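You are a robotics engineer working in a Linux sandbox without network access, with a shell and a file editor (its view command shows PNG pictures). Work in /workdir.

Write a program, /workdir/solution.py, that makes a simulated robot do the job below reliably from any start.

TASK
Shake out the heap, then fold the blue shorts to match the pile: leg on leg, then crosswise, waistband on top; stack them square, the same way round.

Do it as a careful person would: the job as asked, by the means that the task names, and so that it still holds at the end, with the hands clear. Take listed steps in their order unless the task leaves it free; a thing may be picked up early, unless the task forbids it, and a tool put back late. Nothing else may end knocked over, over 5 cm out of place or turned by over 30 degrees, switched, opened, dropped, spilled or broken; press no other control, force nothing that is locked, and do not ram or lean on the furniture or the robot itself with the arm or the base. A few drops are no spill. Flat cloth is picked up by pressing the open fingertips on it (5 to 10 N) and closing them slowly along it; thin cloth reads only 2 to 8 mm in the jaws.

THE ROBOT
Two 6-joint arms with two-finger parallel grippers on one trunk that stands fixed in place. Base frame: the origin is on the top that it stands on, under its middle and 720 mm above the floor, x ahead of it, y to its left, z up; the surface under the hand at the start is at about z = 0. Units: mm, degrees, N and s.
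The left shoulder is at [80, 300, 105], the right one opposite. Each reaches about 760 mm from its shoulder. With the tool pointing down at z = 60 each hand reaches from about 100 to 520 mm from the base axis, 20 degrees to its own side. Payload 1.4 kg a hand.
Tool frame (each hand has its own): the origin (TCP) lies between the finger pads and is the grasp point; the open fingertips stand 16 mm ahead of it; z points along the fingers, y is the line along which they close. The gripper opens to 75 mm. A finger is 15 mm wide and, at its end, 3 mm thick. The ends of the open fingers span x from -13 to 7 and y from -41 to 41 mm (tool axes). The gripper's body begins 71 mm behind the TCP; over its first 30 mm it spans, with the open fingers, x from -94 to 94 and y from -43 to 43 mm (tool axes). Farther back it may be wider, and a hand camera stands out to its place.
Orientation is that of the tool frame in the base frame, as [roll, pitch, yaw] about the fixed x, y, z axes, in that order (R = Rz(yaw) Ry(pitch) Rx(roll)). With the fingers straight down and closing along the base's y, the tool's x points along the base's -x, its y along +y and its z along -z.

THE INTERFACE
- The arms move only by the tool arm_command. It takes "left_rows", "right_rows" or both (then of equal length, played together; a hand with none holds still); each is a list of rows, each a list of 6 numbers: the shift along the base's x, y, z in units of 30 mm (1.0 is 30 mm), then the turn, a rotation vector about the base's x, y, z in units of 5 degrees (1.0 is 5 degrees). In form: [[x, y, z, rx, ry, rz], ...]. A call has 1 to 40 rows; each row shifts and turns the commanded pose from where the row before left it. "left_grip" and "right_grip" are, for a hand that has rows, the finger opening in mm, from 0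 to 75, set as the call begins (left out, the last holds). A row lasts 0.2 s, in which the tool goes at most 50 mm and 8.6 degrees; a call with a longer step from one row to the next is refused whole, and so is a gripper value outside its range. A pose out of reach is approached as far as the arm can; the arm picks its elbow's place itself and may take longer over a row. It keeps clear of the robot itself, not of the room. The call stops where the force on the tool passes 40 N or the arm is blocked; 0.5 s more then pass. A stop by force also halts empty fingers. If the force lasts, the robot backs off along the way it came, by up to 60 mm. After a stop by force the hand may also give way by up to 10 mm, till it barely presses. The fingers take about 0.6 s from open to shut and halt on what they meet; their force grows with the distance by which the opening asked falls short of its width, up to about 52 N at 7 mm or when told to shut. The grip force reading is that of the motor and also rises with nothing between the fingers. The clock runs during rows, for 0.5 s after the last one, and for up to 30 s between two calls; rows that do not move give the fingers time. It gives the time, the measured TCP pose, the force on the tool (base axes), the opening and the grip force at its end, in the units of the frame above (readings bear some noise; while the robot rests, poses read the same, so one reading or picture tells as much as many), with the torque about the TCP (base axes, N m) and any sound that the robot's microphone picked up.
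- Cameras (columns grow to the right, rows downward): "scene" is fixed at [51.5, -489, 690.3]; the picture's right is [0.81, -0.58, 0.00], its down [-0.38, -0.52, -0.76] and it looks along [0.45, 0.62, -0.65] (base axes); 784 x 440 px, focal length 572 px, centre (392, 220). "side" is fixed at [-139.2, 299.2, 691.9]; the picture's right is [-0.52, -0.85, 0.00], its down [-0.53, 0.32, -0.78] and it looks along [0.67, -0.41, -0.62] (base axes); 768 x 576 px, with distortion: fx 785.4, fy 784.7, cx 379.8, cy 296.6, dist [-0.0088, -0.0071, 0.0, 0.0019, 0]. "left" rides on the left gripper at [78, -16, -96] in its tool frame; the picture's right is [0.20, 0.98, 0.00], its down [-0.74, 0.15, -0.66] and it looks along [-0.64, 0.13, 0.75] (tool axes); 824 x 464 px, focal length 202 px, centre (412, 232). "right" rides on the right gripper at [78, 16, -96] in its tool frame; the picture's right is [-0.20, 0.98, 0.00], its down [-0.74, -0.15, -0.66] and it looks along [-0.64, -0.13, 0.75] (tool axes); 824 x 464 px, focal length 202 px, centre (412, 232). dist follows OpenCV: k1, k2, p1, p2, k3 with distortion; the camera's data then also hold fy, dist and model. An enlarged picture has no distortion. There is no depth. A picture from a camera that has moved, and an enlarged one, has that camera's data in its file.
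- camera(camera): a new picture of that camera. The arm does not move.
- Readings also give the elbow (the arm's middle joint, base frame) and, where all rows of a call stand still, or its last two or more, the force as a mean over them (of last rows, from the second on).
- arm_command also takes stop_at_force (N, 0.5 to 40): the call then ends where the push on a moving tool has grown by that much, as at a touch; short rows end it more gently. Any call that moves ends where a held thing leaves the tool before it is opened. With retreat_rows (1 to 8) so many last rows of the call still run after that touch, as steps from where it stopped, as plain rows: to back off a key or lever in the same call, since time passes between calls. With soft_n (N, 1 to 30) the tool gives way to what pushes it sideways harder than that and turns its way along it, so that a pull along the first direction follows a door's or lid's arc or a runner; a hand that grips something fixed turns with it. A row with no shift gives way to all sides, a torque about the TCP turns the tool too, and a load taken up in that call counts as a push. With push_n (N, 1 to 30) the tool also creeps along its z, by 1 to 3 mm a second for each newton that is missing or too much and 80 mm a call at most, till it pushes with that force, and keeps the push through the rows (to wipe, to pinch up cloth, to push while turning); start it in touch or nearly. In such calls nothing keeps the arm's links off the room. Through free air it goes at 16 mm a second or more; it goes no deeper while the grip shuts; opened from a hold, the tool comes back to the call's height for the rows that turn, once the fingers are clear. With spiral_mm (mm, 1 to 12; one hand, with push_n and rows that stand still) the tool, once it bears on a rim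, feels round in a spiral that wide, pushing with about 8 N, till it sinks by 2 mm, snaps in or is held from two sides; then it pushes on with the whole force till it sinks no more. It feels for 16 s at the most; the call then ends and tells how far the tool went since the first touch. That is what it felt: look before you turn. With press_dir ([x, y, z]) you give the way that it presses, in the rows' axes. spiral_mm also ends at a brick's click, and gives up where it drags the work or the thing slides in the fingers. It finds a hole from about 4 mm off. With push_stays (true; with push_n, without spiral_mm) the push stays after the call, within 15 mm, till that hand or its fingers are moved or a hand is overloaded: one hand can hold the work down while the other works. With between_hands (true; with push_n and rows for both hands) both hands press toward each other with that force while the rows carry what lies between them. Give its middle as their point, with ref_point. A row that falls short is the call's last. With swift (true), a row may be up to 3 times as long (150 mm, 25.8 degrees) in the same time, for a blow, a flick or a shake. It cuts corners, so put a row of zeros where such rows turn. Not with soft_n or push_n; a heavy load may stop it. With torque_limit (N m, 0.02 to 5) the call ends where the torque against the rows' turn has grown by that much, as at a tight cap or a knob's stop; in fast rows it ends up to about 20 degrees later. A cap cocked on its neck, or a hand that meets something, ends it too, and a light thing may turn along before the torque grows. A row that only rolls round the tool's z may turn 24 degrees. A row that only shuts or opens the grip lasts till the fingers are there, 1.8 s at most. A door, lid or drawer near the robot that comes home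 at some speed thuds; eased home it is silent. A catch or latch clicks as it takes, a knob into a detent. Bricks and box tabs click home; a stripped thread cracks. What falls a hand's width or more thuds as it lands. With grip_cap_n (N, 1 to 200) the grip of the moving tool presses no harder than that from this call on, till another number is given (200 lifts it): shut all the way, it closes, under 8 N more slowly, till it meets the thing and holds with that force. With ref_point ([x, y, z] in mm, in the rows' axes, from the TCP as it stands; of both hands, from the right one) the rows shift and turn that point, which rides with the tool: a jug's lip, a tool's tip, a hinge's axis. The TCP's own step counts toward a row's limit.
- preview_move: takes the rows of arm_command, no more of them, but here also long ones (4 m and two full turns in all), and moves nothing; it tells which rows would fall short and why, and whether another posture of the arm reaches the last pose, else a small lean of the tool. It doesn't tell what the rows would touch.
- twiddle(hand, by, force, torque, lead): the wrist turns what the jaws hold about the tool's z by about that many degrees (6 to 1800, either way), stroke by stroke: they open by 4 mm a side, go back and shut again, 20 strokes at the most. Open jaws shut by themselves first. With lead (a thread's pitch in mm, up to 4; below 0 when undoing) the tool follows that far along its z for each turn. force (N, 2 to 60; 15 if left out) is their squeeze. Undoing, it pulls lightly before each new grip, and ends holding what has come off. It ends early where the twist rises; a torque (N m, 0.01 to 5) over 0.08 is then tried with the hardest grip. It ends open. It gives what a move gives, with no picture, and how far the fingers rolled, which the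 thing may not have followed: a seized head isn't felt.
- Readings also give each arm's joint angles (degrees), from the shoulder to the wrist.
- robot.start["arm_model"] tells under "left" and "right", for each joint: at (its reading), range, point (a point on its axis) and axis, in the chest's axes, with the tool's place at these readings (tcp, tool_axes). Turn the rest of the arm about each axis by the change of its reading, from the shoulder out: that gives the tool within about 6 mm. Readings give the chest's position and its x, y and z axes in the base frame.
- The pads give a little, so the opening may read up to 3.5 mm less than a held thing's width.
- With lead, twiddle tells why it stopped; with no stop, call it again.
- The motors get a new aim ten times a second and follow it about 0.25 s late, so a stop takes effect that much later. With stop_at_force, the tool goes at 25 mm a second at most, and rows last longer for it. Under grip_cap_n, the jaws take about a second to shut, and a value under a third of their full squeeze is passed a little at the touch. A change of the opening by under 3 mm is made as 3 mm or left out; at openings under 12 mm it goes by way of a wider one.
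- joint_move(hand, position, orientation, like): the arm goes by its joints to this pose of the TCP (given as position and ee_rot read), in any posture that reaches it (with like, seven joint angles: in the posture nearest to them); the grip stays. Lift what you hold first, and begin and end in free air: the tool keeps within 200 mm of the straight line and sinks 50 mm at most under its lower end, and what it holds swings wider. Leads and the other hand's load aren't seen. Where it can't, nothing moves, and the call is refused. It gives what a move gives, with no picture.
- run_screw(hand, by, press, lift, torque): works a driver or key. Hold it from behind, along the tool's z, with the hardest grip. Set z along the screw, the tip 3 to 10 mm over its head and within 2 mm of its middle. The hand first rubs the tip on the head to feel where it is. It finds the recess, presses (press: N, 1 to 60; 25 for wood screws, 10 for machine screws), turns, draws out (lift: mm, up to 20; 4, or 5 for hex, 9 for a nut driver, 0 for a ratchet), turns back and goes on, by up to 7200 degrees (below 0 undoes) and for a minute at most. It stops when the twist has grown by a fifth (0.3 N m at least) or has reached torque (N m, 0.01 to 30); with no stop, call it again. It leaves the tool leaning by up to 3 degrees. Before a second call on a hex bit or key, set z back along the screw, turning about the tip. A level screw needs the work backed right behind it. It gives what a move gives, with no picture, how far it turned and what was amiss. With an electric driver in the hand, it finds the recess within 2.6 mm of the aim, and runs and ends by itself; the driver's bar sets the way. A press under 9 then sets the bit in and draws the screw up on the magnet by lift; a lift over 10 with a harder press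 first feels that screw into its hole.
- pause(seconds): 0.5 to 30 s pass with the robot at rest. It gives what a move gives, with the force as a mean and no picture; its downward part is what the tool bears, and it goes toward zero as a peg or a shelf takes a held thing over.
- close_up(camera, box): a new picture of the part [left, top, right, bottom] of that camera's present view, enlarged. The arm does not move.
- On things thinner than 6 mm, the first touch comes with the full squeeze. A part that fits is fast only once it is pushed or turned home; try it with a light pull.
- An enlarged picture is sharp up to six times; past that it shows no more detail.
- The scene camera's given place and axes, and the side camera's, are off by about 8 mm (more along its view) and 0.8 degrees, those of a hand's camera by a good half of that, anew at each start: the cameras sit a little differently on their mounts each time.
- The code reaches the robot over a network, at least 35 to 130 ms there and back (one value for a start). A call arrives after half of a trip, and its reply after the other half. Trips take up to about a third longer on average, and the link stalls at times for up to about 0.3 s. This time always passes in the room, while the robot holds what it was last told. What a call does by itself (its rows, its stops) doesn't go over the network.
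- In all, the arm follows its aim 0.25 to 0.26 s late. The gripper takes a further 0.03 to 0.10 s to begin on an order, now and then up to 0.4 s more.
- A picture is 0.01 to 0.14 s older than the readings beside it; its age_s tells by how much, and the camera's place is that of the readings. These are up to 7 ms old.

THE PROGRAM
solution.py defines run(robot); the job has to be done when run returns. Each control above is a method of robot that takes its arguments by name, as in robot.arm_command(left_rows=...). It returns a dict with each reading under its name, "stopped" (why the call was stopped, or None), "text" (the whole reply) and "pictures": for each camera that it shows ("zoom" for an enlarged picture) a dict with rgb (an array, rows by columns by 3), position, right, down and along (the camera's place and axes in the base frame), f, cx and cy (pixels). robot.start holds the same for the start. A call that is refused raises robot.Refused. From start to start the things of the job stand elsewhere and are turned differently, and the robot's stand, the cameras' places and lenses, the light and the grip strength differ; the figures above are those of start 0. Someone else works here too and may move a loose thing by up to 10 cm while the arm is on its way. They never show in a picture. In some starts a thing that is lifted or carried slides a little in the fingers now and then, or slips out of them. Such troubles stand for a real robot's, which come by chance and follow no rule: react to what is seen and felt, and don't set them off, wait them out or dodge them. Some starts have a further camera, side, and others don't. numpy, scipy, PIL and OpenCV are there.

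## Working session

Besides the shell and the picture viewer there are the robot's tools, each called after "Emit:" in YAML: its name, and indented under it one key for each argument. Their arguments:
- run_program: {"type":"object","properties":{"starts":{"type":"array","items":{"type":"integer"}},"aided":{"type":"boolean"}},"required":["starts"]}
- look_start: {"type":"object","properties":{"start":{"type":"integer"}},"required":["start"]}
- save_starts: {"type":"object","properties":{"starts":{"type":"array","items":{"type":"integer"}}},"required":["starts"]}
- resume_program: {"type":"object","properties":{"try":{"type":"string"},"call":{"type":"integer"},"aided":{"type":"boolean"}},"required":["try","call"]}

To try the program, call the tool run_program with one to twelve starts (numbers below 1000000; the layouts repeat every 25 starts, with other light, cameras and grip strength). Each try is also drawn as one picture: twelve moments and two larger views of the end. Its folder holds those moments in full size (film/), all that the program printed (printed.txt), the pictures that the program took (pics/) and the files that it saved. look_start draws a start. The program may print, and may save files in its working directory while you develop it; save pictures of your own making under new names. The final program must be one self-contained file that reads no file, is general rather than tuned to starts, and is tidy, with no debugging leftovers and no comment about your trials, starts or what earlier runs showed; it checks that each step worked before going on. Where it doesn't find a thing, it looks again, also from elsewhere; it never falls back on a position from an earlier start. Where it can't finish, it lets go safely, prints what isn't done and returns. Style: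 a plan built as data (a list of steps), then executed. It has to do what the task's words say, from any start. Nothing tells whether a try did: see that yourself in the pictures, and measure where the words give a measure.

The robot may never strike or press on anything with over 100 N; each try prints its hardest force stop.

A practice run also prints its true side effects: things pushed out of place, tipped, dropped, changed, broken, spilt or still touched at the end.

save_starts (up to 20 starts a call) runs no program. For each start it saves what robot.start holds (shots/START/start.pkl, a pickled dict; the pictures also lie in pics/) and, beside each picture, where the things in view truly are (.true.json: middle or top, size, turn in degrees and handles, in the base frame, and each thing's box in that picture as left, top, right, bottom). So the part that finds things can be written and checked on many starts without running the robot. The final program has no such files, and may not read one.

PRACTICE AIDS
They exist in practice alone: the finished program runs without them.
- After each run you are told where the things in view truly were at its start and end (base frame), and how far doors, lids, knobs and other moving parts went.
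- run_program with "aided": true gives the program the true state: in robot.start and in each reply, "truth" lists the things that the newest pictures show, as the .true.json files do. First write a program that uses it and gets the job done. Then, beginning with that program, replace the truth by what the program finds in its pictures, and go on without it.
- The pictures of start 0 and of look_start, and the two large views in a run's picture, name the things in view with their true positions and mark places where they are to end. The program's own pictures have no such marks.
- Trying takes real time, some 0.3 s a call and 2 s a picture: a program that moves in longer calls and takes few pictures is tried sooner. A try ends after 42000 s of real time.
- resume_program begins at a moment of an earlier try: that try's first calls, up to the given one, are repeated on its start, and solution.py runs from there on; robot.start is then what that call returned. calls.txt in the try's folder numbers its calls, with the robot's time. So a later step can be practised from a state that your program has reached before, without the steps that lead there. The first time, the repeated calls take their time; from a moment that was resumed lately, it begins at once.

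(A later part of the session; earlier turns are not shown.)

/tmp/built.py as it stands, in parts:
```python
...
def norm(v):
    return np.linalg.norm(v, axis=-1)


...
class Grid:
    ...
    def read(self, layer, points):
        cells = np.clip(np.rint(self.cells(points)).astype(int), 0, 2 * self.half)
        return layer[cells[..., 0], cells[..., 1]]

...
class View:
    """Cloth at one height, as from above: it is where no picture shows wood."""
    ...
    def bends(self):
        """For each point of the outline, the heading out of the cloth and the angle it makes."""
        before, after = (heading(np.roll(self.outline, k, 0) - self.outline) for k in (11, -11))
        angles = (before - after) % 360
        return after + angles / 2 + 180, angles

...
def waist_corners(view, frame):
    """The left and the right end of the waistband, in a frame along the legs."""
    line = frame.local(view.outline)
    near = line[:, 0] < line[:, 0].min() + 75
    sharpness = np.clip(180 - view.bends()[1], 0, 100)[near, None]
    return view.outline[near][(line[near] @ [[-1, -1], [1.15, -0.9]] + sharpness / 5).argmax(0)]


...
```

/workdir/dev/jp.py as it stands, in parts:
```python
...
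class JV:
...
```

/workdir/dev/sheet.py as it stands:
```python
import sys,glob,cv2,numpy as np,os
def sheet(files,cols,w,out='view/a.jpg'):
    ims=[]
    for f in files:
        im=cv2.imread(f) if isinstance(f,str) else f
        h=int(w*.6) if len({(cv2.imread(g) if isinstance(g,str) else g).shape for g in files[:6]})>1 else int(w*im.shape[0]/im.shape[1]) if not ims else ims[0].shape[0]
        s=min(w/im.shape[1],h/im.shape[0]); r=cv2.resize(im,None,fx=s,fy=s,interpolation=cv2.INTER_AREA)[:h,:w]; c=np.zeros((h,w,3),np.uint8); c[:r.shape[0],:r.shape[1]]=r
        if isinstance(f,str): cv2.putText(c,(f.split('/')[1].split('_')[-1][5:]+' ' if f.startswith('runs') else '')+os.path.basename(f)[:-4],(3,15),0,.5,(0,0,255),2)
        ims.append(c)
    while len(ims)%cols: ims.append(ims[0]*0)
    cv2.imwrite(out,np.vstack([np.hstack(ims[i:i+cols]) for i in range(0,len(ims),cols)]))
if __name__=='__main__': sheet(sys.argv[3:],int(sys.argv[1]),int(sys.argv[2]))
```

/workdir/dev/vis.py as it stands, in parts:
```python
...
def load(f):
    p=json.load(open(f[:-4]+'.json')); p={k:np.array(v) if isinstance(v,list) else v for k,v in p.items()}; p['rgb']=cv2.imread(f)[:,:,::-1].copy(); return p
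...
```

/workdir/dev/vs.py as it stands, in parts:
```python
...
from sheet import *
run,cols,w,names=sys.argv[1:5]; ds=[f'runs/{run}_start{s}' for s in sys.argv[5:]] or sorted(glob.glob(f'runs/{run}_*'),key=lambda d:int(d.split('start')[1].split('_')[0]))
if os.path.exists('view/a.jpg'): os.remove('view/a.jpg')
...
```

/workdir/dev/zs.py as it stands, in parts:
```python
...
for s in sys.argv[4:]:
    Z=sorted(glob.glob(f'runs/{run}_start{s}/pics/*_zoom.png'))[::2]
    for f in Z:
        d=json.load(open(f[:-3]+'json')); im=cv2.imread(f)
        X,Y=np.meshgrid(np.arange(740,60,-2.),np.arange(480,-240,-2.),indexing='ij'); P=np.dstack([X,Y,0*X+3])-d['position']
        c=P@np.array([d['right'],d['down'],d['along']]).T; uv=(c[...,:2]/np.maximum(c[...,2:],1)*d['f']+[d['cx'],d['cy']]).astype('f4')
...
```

View /workdir/view/a.jpg

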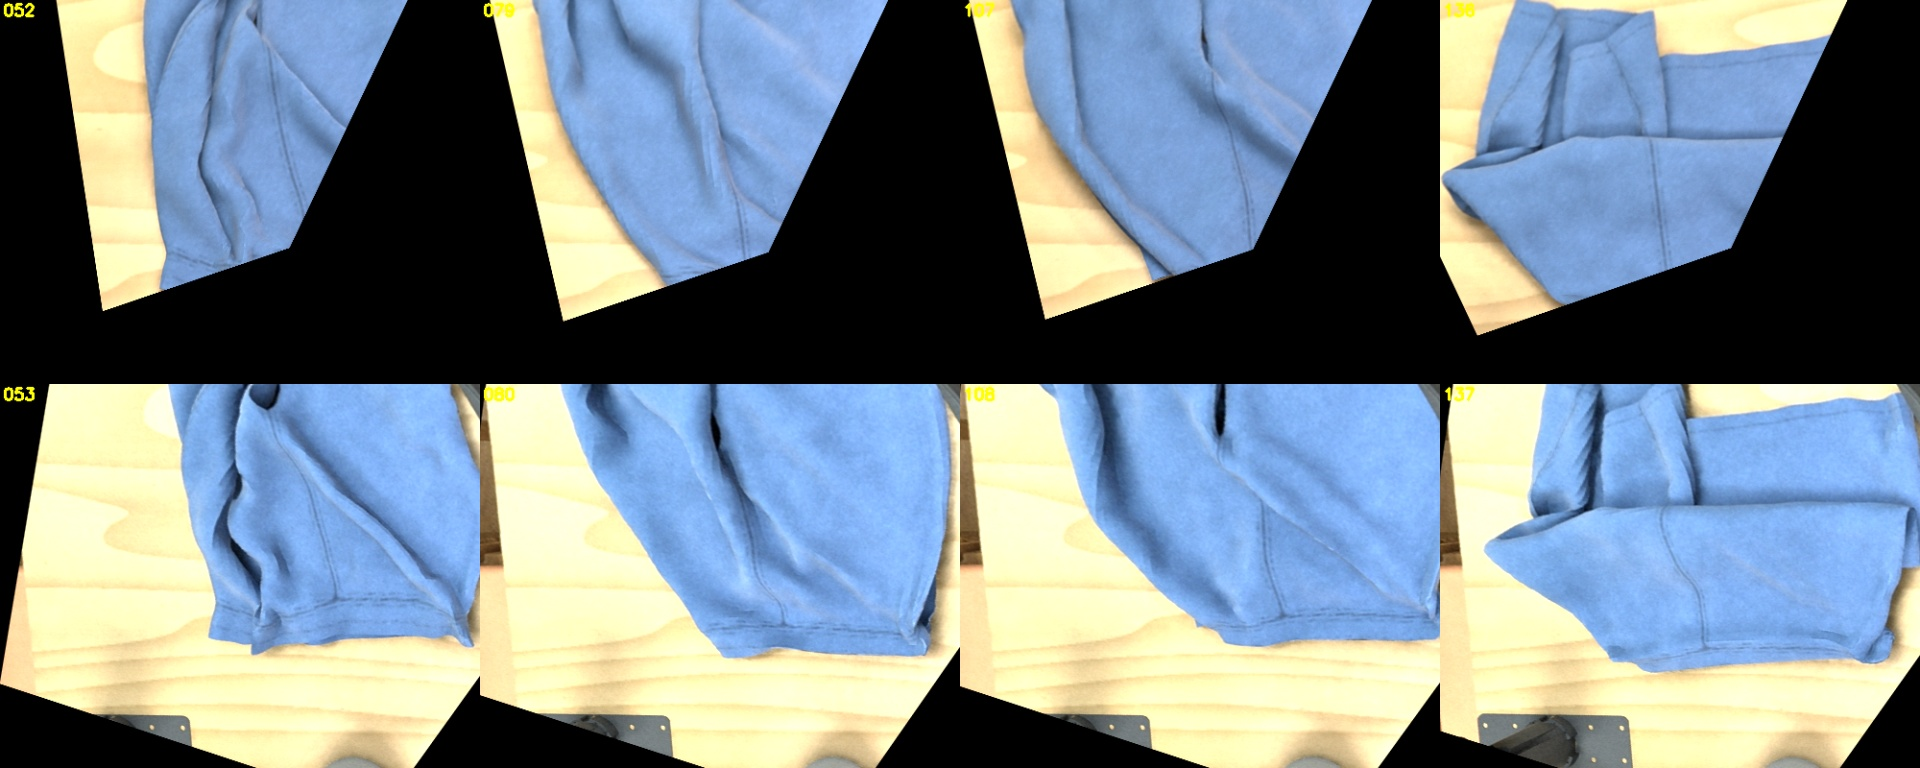

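```bash
cd /workdir; cat > /tmp/a.py <<'EOF'
import sys; sys.path.insert(0,'/workdir/dev')
from jp import *
View.bends
for d in sorted(glob.glob('/workdir/runs/03[04567]_*')):
    if int(d.split('start')[1])%25 in(13,22): continue
    L=open(d+'/log.txt').read().split('\n'); ev=[]; n=0
    for l in L:
        if l.startswith('#'): n=int(l.split()[0][1:])
        if l.startswith('span') and len(l.split())==3 and '[' not in l: ev.append((n,int(l.split()[2])))
    out=[]
    for f in sorted(glob.glob(d+'/v*_first.jpg')):
        v=JV(f); v.bends=lambda v=v:View.bends(v); t=waist_corners(v,v.desk); before=[s for k,s in ev if k<v.n]; after=[s for k,s in ev if k>v.n]
        out.append(f"taut {before[-1]} w {norm(t[0]-t[1]):.0f} d2 {norm(t[0]-v.oc[2,:2]):.0f} d3 {norm(t[1]-v.oc[3,:2]):.0f} >{after[0] if after else 0}")
    print(d[14:17],d.split('start')[1],' | '.join(out))
EOF
python3 /tmp/a.py
```

```text
030 250 taut 243 w 278 d2 4 d3 4 >376
030 251 taut 247 w 272 d2 10 d3 9 >327
030 252 taut 259 w 280 d2 16 d3 11 >340
030 253 taut 250 w 294 d2 9 d3 6 >334
030 254 taut 239 w 298 d2 7 d3 6 >340
030 255 taut 255 w 284 d2 7 d3 8 >350
030 256 taut 239 w 296 d2 9 d3 1 >358
030 257 taut 253 w 299 d2 9 d3 8 >348
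030 258 taut 249 w 276 d2 4 d3 7 >354
030 259 taut 244 w 283 d2 11 d3 14 >340
030 260 taut 251 w 290 d2 11 d3 7 >341
030 261 taut 257 w 280 d2 8 d3 5 >348
034 276 taut 197 w 186 d2 73 d3 4 >332 | taut 332 w 303 d2 9 d3 28 >343
034 282 taut 251 w 289 d2 8 d3 3 >355
034 283 taut 247 w 291 d2 9 d3 1 >346
034 287 taut 254 w 283 d2 7 d3 6 >350
034 289 taut 246 w 286 d2 11 d3 3 >352
034 290 taut 248 w 283 d2 7 d3 6 >359
034 292 taut 249 w 277 d2 11 d3 9 >346
034 294 taut 240 w 319 d2 7 d3 7 >344
034 295 taut 241 w 282 d2 10 d3 8 >345
034 296 taut 249 w 302 d2 9 d3 8 >349
034 298 taut 240 w 278 d2 10 d3 3 >347
035 300 taut 249 w 295 d2 11 d3 2 >349
035 301 taut 236 w 274 d2 5 d3 16 >329
035 302 taut 255 w 288 d2 11 d3 4 >354
035 303 taut 246 w 284 d2 12 d3 1 >339
035 304 taut 243 w 289 d2 10 d3 2 >348
035 306 taut 245 w 283 d2 10 d3 3 >348
035 316 taut 247 w 281 d2 6 d3 6 >348
035 318 taut 245 w 283 d2 10 d3 6 >348
035 321 taut 242 w 293 d2 8 d3 3 >346
035 346 taut 241 w 298 d2 9 d3 1 >359
036 350 taut 245 w 285 d2 10 d3 7 >345
036 351 taut 231 w 262 d2 16 d3 9 >317
036 352 taut 253 w 346 d2 51 d3 3 >581
036 354 taut 244 w 295 d2 7 d3 4 >350
036 355 taut 249 w 281 d2 9 d3 9 >340
036 357 taut 248 w 289 d2 9 d3 4 >349
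036 358 taut 251 w 293 d2 10 d3 4 >349
036 359 taut 239 w 278 d2 10 d3 9 >301 | taut 301 w 312 d2 11 d3 7 >380
036 360 taut 246 w 277 d2 11 d3 6 >334
036 361 taut 245 w 279 d2 7 d3 5 >343
037 362 taut 249 w 279 d2 7 d3 4 >353
037 364 taut 241 w 288 d2 11 d3 6 >353
037 365 taut 246 w 276 d2 9 d3 5 >346
037 366 taut 243 w 278 d2 11 d3 4 >338
037 367 taut 257 w 274 d2 9 d3 6 >349 | taut 353 w 360 d2 7 d3 6 >369 | taut 372 w 362 d2 3 d3 11 >368
037 368 taut 250 w 296 d2 8 d3 8 >352 | taut 353 w 351 d2 12 d3 12 >352
037 369 taut 236 w 296 d2 2 d3 12 >343 | taut 343 w 341 d2 8 d3 26 >346
037 370 taut 243 w 284 d2 5 d3 3 >328
037 371 taut 239 w 295 d2 8 d3 5 >356
037 373 taut 248 w 278 d2 12 d3 9 >344
037 374 taut 242 w 286 d2 8 d3 5 >326
```

```bash
cd /workdir; cat > dev/es.py <<'EOF'
# es.py RUN cols width [starts] : last right-camera picture of each try, from above at the stack's height
import sys,glob,json; sys.path.insert(0,'/workdir/dev')
from sheet import *
run,cols,w=sys.argv[1:4]; ims=[]
for dr in [f'runs/{run}_start{s}' for s in sys.argv[4:]] or sorted(glob.glob(f'runs/{run}_*')):
    f=sorted(glob.glob(dr+'/pics/*_right.png'))[-1]; d=json.load(open(f[:-3]+'json')); im=cv2.imread(f)
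    def top(c,h,st):
        X,Y=np.meshgrid(np.arange(c[0]+h,c[0]-h,-st),np.arange(c[1]+h,c[1]-h,-st),indexing='ij'); P=np.dstack([X,Y,0*X+50])-d['position']
        k=P@np.array([d['right'],d['down'],d['along']]).T; uv=(k[...,:2]/np.maximum(k[...,2:],1)*d['f']+[d['cx'],d['cy']]).astype('f4')
        return cv2.remap(im,uv,None,cv2.INTER_CUBIC),X,Y
    o,X,Y=top((400,-280),300,3.); m=o[...,0].astype(int)-o[...,2]>25; c=(X[m].mean(),Y[m].mean()) if m.any() else (400,-280)
    o=top(c,210,1.)[0]; cv2.putText(o,dr.split('start')[1],(3,18),0,.7,(0,255,255),2); ims.append(o)
sheet(ims,int(cols),int(w))
EOF
python3 dev/es.py 039 5 380 400 401 402 403 404 405 406 407 408 411
```

```text
(no output)
```

View /workdir/view/a.jpg

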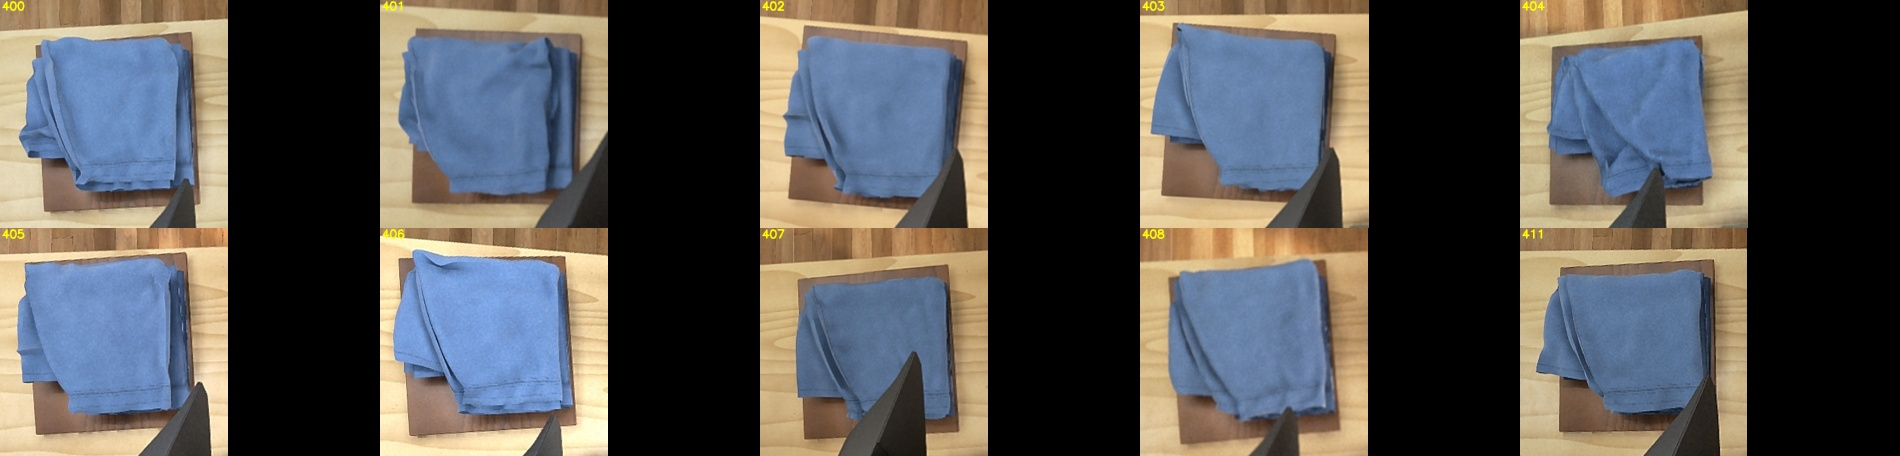

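```bash
cd /workdir; wc -l src/*.py; cat src/h_job.py
```

```text
   58 src/a_head.py
  317 src/b_arms.py
  167 src/c_pics.py
  124 src/d_cal.py
   58 src/e_eyes.py
  175 src/f_shapes.py
  148 src/g_hands.py
  362 src/h_job.py
 1409 total
# ---------------------------------------------------------------------------- the job

FOLD = (266.0, 257.0)  # from the waistband's edge to the crosswise pinches: outside, and inside
SHORT = WAIST - 62     # with less between the hands than this, an end of the waistband is loose
# Ways, as (x, z), to lay hanging shorts down: stretched out, or with a pleat to keep the hems near.
STRETCHED = [(330, 190), (250, 70), (190, 14)]
PLEATED = [(360, 335), (275, 320), (285, 280), (380, 195), (255, 105), (180, 62), (178, 14)]


class Job:
    """The steps of the job. Each ends with a look at the shorts, to see that it worked."""

    def __init__(self, robot):
        self.arms = Arms(robot)
        self.eyes = Eyes(robot, self.arms)
        self.hands = Hands(self.arms, self.eyes)
        self.pile = self.pile_view = None  # the frame of the pile's top shorts, and a view of them
        self.desk = self.grid = None       # the frame and the cells of the place beside the pile
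        self.barred = self.view = None     # the cells that the pile covers; the shorts as last seen
        self.waist_near = False            # whether they lie with their waistband toward the robot
        self.taut = WAIST                  # their span between the hands when they last hung
        self.loose = 0                     # the hand beyond which some waistband then hung
        self.join = 0.0                    # how far to the left their legs should meet
        self.fold = None                   # where their fold was held, in the pile's frame

    def find_pile(self, pictures):
        grid = Grid((250, -100), (500, 700), 3.0)
        shorts = self.view is not None and grown(filled(grid, self.view.outline), 5)
        view = View(grid, pictures, 40, shorts)
        pile, overlap = fit(view, FOLDED)
        log("pile", pile, overlap)
        if overlap < 0.8:
            raise Trouble("the pile is not in view")
        self.pile, self.pile_view = pile, view
        self.arms.planner.bumps[2:] = [(pile.place(MIDDLE), 180, 45)]

    def survey(self):
        pictures = self.eyes.survey()
        self.find_pile(pictures)
        self.desk = Frame(np.array([0, np.clip(self.pile.place(MIDDLE)[1] + 410, -40, 175)]), 0)
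        self.grid = Grid(self.desk.place([400, 0]), (340, 360), 2.0)
        self.barred = grown(filled(self.grid, self.pile.place(FOLDED)), 14)
        self.see(pictures[-2:])

    def see(self, pictures):
        line = View(self.grid, pictures, barred=self.barred).outline
        box = np.array([at(point, z) for point in line[::5] for z in (0, 40)])
        self.view = View(self.grid, [self.eyes.enlarged(p, box) for p in pictures],
                         barred=self.barred)

    def look(self):
        try:
            self.see(self.eyes.look(LOOKS[0]))
        except Trouble:
            self.see(self.eyes.look(LOOKS[1]))

    def hang(self, span, shakes):
        """Holds the shorts up, draws them taut and shakes them; gives the span that it took."""
        hands, y = self.hands, self.desk.origin[1]
        hands.carry([hands.both([330, self.arms.tips()[:, 1].mean(), 300],
                                (hands.span() + span) / 2), hands.both([400, y, 560], span)], 60)
        while hands.span() > span - 25 and span < 560:
            span += 40
            hands.carry([hands.both([400, y, 560], span)])
        hands.shake(hands.both([400, y, 560], span), shakes, (50, 0, -90))
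        self.taut = hands.span()
        log("span", round(span), round(self.taut))
        return span

    def lay(self, way, aslant=0):
        """Lays the hanging shorts along a way, moving to the right by twice aslant as they land."""
        y = self.desk.origin[1]
        self.hands.carry([
            self.hands.both([x, y + aslant * np.interp(z, (14, 190, 470), (-1, 1, 0)), z],
                            self.taut + 12) for x, z in [(620, 470), (480, 380), *way]], 45)

    def lay_end_out(self):
        """Lays the shorts down so that the waistband's loose end trails out to the side."""
        side = 1 - 2 * self.loose
        self.lay(STRETCHED, 45 * side)
        self.hands.carry([moved({self.loose: self.arms.aim(self.loose)}, [0, -60 * side, 0])])
        self.hands.release()
        self.waist_near = True
        self.look()

    def lay_down(self):
        """Lays down what a hand still holds, with the held place toward the robot."""
        hands, tips = self.hands, self.arms.tips()
        hands.held = {h: place for h, place in hands.held.items() if self.arms.width(h) > 0.8}
        if any(tips[h, 2] > 90 for h in hands.held):
            self.waist_near = False
            y = self.desk.origin[1] + sum(120 * (2 * h - 1) for h in hands.held)
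            span = hands.span() if len(hands.held) == 2 else 300
            hands.twist = {0: -130, 1: -50}
            top = hands.both([380, y, 620], span)
            hands.carry([hands.both(at(tips.mean(0), max(300, tips[0, 2])), span), top], 50)
            hands.shake(top, 2, (50, 0, -90))
            way = [(600, 500), (480, 400), *PLEATED[:4], (230, 50), (195, 14)]
            hands.carry([hands.both([x, y, z], span) for x, z in way], 45)
        hands.release()

    def let_go(self, troubles):
        """Frees the hands, as gently as it can; tells whether it could."""
        for way in (self.lay_down, self.hands.release, self.hands.release):
            try:
                way()
                return True
            except troubles as trouble:
                print(f"Could not put the shorts down: {trouble}.")
        return False

    def look_again(self):
        if self.view is not None and not np.allclose(self.arms.q, LOOKS[0]):
            self.look()

    def make_room(self):
        """Draws a heap that lies against the left arm's foot away from it."""
        corner, (pleat, _) = heap_holds(self.view)
        if norm(pleat - BASES[0, :2]) < 150:
            self.hands.pinch(self.view, {1: from_outside(*corner, 18, 50)}, lift=12)
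            self.hands.carry([moved({1: self.arms.aim(1)}, [70, -100, 0])], 30)
            self.hands.release()
            self.look()

    def shake_out(self):
        hands = self.hands
        corner, (pleat, forth) = heap_holds(self.view)
        self.draw("heap", [corner[0], pleat])  # log
        hands.pinch(self.view, {0: from_outside(pleat, forth, 12, 38)}, lift=9)
        aside = self.arms.aim(0).point + at(40 * along(heading(forth) - 50), 0)
        hands.carry([{0: replace(self.arms.aim(0), point=aside, lean=(0, -0.4))}], 30)
        hands.pinch(self.view, {1: from_outside(*corner, 18, 50)})
        # The pleat is held double: turned like this, its loose end points away from the shorts.
        hands.twist = {0: -135, 1: np.clip(wrap(self.arms.aim(1).yaw), -60, 60) - 90}
        self.hang(290, 3)
        self.loose = 0
        self.lay_end_out()

    def beside_loose_end(self, tips):
        """Where to hold the waistband so that a covered or bunched end falls open, if it is so."""
        end, other = tips[self.loose], tips[1 - self.loose]
        width, way = norm(end - other), unit(end - other)
        seams = self.view.outline[waistband(self.view)]
        if len(seams) > 30 and norm(seams - end).min() > 60:
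            return seams[norm(seams - other - 150 * way).argmin()]
        if width < self.taut + 25:
            return end - way * min(110, WAIST - width, width - 130)
        return None

    def spread(self):
        hands, beside = self.hands, None
        if self.waist_near:
            tips = waist_corners(self.view, self.desk)
            beside = self.beside_loose_end(tips) if self.taut < SHORT else None
            if beside is not None:
                tips[self.loose] = beside
            ends = [(tip, -90) for tip in tips]
        else:
            ends = waistband_ends(self.view, hands.last)
        self.draw("first", [e[0] for e in ends])  # log
        hands.pinch(self.view, {h: Pinch(Frame(tip, way).place([8 - 16 * h, 10]), way, 40,
                                         least=1.9) for h, (tip, way) in enumerate(ends)})
        span = self.hang(hands.span() + 70, 3)
        if self.taut < SHORT:
            if beside is None:
                self.loose = int(self.arms.width(1) > self.arms.width(0))
            self.lay_end_out()
            raise Trouble("the hands held only a part of the waistband")
        self.lay(STRETCHED)
        self.peek()  # log
        self.hang(span, 2)
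        self.lay(PLEATED)
        hands.release()
        self.waist_near, self.join = self.taut < WAIST + 15, 0.0
        self.look()
        if not self.waist_near:
            raise Trouble("the hands did not hold the waistband")
        log("legs", np.round(leg_widths(self.view, self.desk, self.join)))
        if min(leg_widths(self.view, self.desk, self.join)) < 165:
            raise Trouble("a leg lies doubled over")

    def pair_legs(self):
        """Lays the legs' inner corners so close together that one pinch takes both."""
        for most in (25, 27, 32, 40):
            left, right = self.desk.place(inner_hem_corners(self.view, self.desk, self.join))
            log("hems", left, right)
            if abs(left - right)[0] < 20 and norm(left - right) < most:
                return
            self.join = self.desk.local(right)[1]
            self.draw("pair", [left, right])  # log
            self.hands.pinch(self.view, {0: Pinch(left + [-16, 22], -75, 40)}, lift=20)
            self.hands.carry([moved({0: self.arms.aim(0)}, at(right - left + [0, 9], -8))])
            self.arms.settle([0], 4, 1)
            self.hands.release(30)
            self.look()
        raise Trouble("the legs do not stay side by side")

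    def fold_lengthwise(self):
        hands = self.hands
        middle = waist_middle(self.view, *waist_corners(self.view, self.desk))
        left, right = self.desk.place(inner_hem_corners(self.view, self.desk, self.join))
        self.draw("MI", [middle, left, right])  # log
        hands.pinch(self.view, {
            0: Pinch(middle + [52, 0], 0, 60, 120, least=3.5),
            1: Pinch((left + right) / 2 - [24, 0], heading(left - right + [0, 60]) - 90, 75, 70,
                     least=2.85)})
        self.waist_near = False
        tips, y, span = self.arms.tips(), self.desk.origin[1] + 25, 400
        top = hands.both([390, y, 390], span)
        hands.carry([hands.both([370, tips[:, 1].mean(), 200], hands.span() + 50,
                                heading(tips[0] - tips[1]) % 360 - 25),
                     hands.both([380, y, 330], span - 35, 120), top], 50)
        hands.shake(top, 2, (30, 0, -60))
        log("span", round(hands.span()))
        if self.arms.width(0) < 3.2:
            hands.held.pop(1)
            self.arms.wait(1, {1: 45})
            raise Trouble("a layer of the waistband slid out of the jaws")
        span = min(span, hands.span() + 12)
        # The table is known to reach as far out as the line of the pile's far side.
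        depth = (FOLDED[1, 0] - self.pile.local(self.desk.origin)[0]) / along(self.pile.angle)[0]
        lane = Frame(self.desk.place([np.clip(depth - 235, 215, 250), -25]), 12)
        hands.carry([hands.both(at(lane.place([x, 0]), z), span, 102, (0.8, 0.1))
                     for x, z in [(390, 300), (390, 150), (90, 100), (0, 14)]], 45)
        hands.release(25, [(-35, -7, 8)] * 2)
        self.look()
        self.draw("half")  # log
        log("overlap", fit(self.view, HALVED, [-78])[1])
        if fit(self.view, HALVED, [-78])[1] < 0.855:
            raise Trouble("the legs do not lie on each other")

    def check_pile(self):
        if bared(self.eyes.take(1), self.pile_view, self.pile.place(MIDDLE)) > 400:
            self.find_pile(self.eyes.look(LOOKS[2]) + self.eyes.look(LOOKS[1]))

    def fold_onto_pile(self):
        hands, pile = self.hands, self.pile
        shorts, overlap = fit(self.view, HALVED, [-78])
        cloth = shorts.local(self.view.points)
        outer, inner = (cloth[abs(cloth[:, 0] - x) < 10, 1] for x in FOLD)
        ends = shorts.place(np.c_[FOLD, [outer.max() - 32, inner.min() + 38]])
        log("halved", round(shorts.angle), round(overlap, 2), cloth.min(0), cloth.max(0))
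        # The fingers on the waistband's side stand still, so that its layers stay together.
        hands.pinch(self.view, {h: Pinch(ends[h], shorts.angle + 80, 75, roll, least=3.0,
                                         drift=-40 * along(shorts.angle - 10), either_way=False)
                                for h, roll in enumerate((-106, -144))})
        grips = shorts.local(np.array([hands.held[0], hands.held[1]]))
        length, span = grips[:, 0].mean() - 4, norm(grips[0] - grips[1]) - 5
        side, angle = 36 + span / 2, 45 + heading(grips[0] - grips[1]) / 2
        log("grips", grips.round().tolist(), round(span), round(hands.span()))

        taut = span + 48  # slack between the hands would let the hems curl inward

        def over_pile(ahead, z, span=taut, lean=1.8):
            aims = hands.both(at(pile.place([ahead, side]), z), span, pile.angle + angle)
            aims[0].lean = lean * along(pile.angle + 28)
            return aims

        first = next(s for s in range(10, 200, 5)
                     if norm(pile.place([s - 15, grips[1, 1]]) - BASES[1, :2]) > 132)
        between = self.desk.place([300, -240])
        hands.carry([hands.both(at(ends.mean(0), 110), taut, shorts.angle + angle),
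                     hands.both(at(ends.mean(0), 340), taut, shorts.angle + angle + 10),
                     hands.both(at(between, length + 115), taut, pile.angle + 70),
                     over_pile(first + 10, length + 95)], 45)
        self.peek()  # log
        log("span", round(hands.span()), self.arms.q[0].round(), (self.arms.body(self.arms.q)[1][0] @ [-95, 0, 29]).round())
        way = [(first, length + 50), (first + 5, length - 10), (first + 75, length - 40),
               (length - 30, 105, taut, 0.3), (length, 66, span, 0)]
        hands.carry([over_pile(*stop) for stop in way], 30)
        self.arms.settle((0, 1), 3, 2)
        log("placed", first, pile.local(self.arms.tips()).round().tolist(), self.arms.tips()[:, 2].round())
        self.view, self.fold = None, pile.local(self.arms.tips())
        hands.release(30, [at(reach * along(pile.angle), 22) for reach in (0, 20)])

    def see_stack(self):
        """A view of the stack; and its near, right, far and left edge in the pile's frame."""
        grid = Grid(self.pile.place(MIDDLE), 230, 2.0, self.pile.angle)
        view = View(grid, self.eyes.look(LOOKS[1]) + self.eyes.look(LOOKS[2], [1]), 50)
        cloth = self.pile.local(view.points)
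        self.note(view.pictures)  # log
        return view, np.r_[cloth.min(0), cloth.max(0)]

    def straighten_legs(self):
        """Tugs the legs' side, which curls as it hangs, till it just covers the pile's."""
        hands, spot = self.hands, np.array([120, self.fold[0, 1] + 20])
        for _ in range(3):
            view, edges = self.see_stack()
            lack = FOLDED[:, 1].max() + 13 - edges[3]
            log("lack", round(lack))
            if abs(lack) < 8:
                return
            hands.pinch(view, {1: Pinch(self.pile.place(spot), self.pile.angle + 90, 36)}, lift=12)
            spot = spot + [0, lack + 5 * np.sign(lack)]
            hands.carry([{1: replace(self.arms.aim(1), point=at(self.pile.place(spot), 56))}], 15)
            self.arms.settle([1], 2, 2)
            log("tugged", (self.pile.local(self.arms.tips()[1]) - spot).round(), self.arms.tips()[1, 2].round())
            hands.release(30)

    def smooth(self):
        """Pats down what is left standing up: the waistband's end, and both ends of the fold."""
        for place in ([22, self.fold[0, 1] - 65], *(self.fold + [8, 0])):
            self.hands.pat(self.pile.place(place), 50)

    def check_stack(self):
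        edges = self.see_stack()[1]
        off = edges - np.r_[FOLDED.min(0), FOLDED.max(0)]
        log("edges", edges.round(), off.round())
        if abs(off).max() > 25:
            raise Trouble(f"an edge of the shorts lies {abs(off).max():.0f} mm from the pile's")


# ---------------------------------------------------------------------------- the plan

@dataclass
class Step:
    name: str
    action: object
    back: int = 0   # how far to go back if it fails twice, or after taking the cloth up
    tries: int = 4


PLAN = [
    Step("find the pile and the heap", Job.survey, tries=2),
    Step("make room round the heap", Job.make_room, back=-1),
    Step("shake out the heap", Job.shake_out, back=-1),
    Step("spread the shorts by their waistband", Job.spread, tries=6),
    Step("lay the legs side by side", Job.pair_legs, back=1, tries=3),
    Step("fold leg on leg", Job.fold_lengthwise, back=2, tries=3),
    Step("see where the pile is", Job.check_pile, tries=2),
    Step("fold crosswise onto the pile", Job.fold_onto_pile, back=4, tries=3),
    Step("lay the legs' side on the pile's", Job.straighten_legs, back=-1),
    Step("smooth the shorts", Job.smooth, back=-1),
    Step("have the stack square", Job.check_stack, tries=1),
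]
TIME_LIMIT = 700  # s


def run(robot):
    carry_out(Job(robot), PLAN, (Trouble, robot.Refused))


def carry_out(job, plan, troubles):
    index, failed, failures = 0, False, [0] * len(plan)
    while index < len(plan):
        step, lifts = plan[index], job.hands.lifts
        try:
            if failed:
                job.look_again()
            step.action(job)
            index, failed = index + 1, False
        except troubles as trouble:
            print(f"Could not {step.name}: {trouble}.")
            log("TROUBLE", step.name, trouble)
            failed, failures[index] = True, failures[index] + 1
            spent = failures[index] >= step.tries or job.arms.reading["time_s"] > TIME_LIMIT
            if not job.let_go(troubles) or spent:
                print("Not done: " + "; ".join(step.name for step in plan[index:]) + ".")
                return
            if job.hands.lifts > lifts or failures[index] > 1:
                index -= step.back
    print("The shorts lie folded on the pile.")
```

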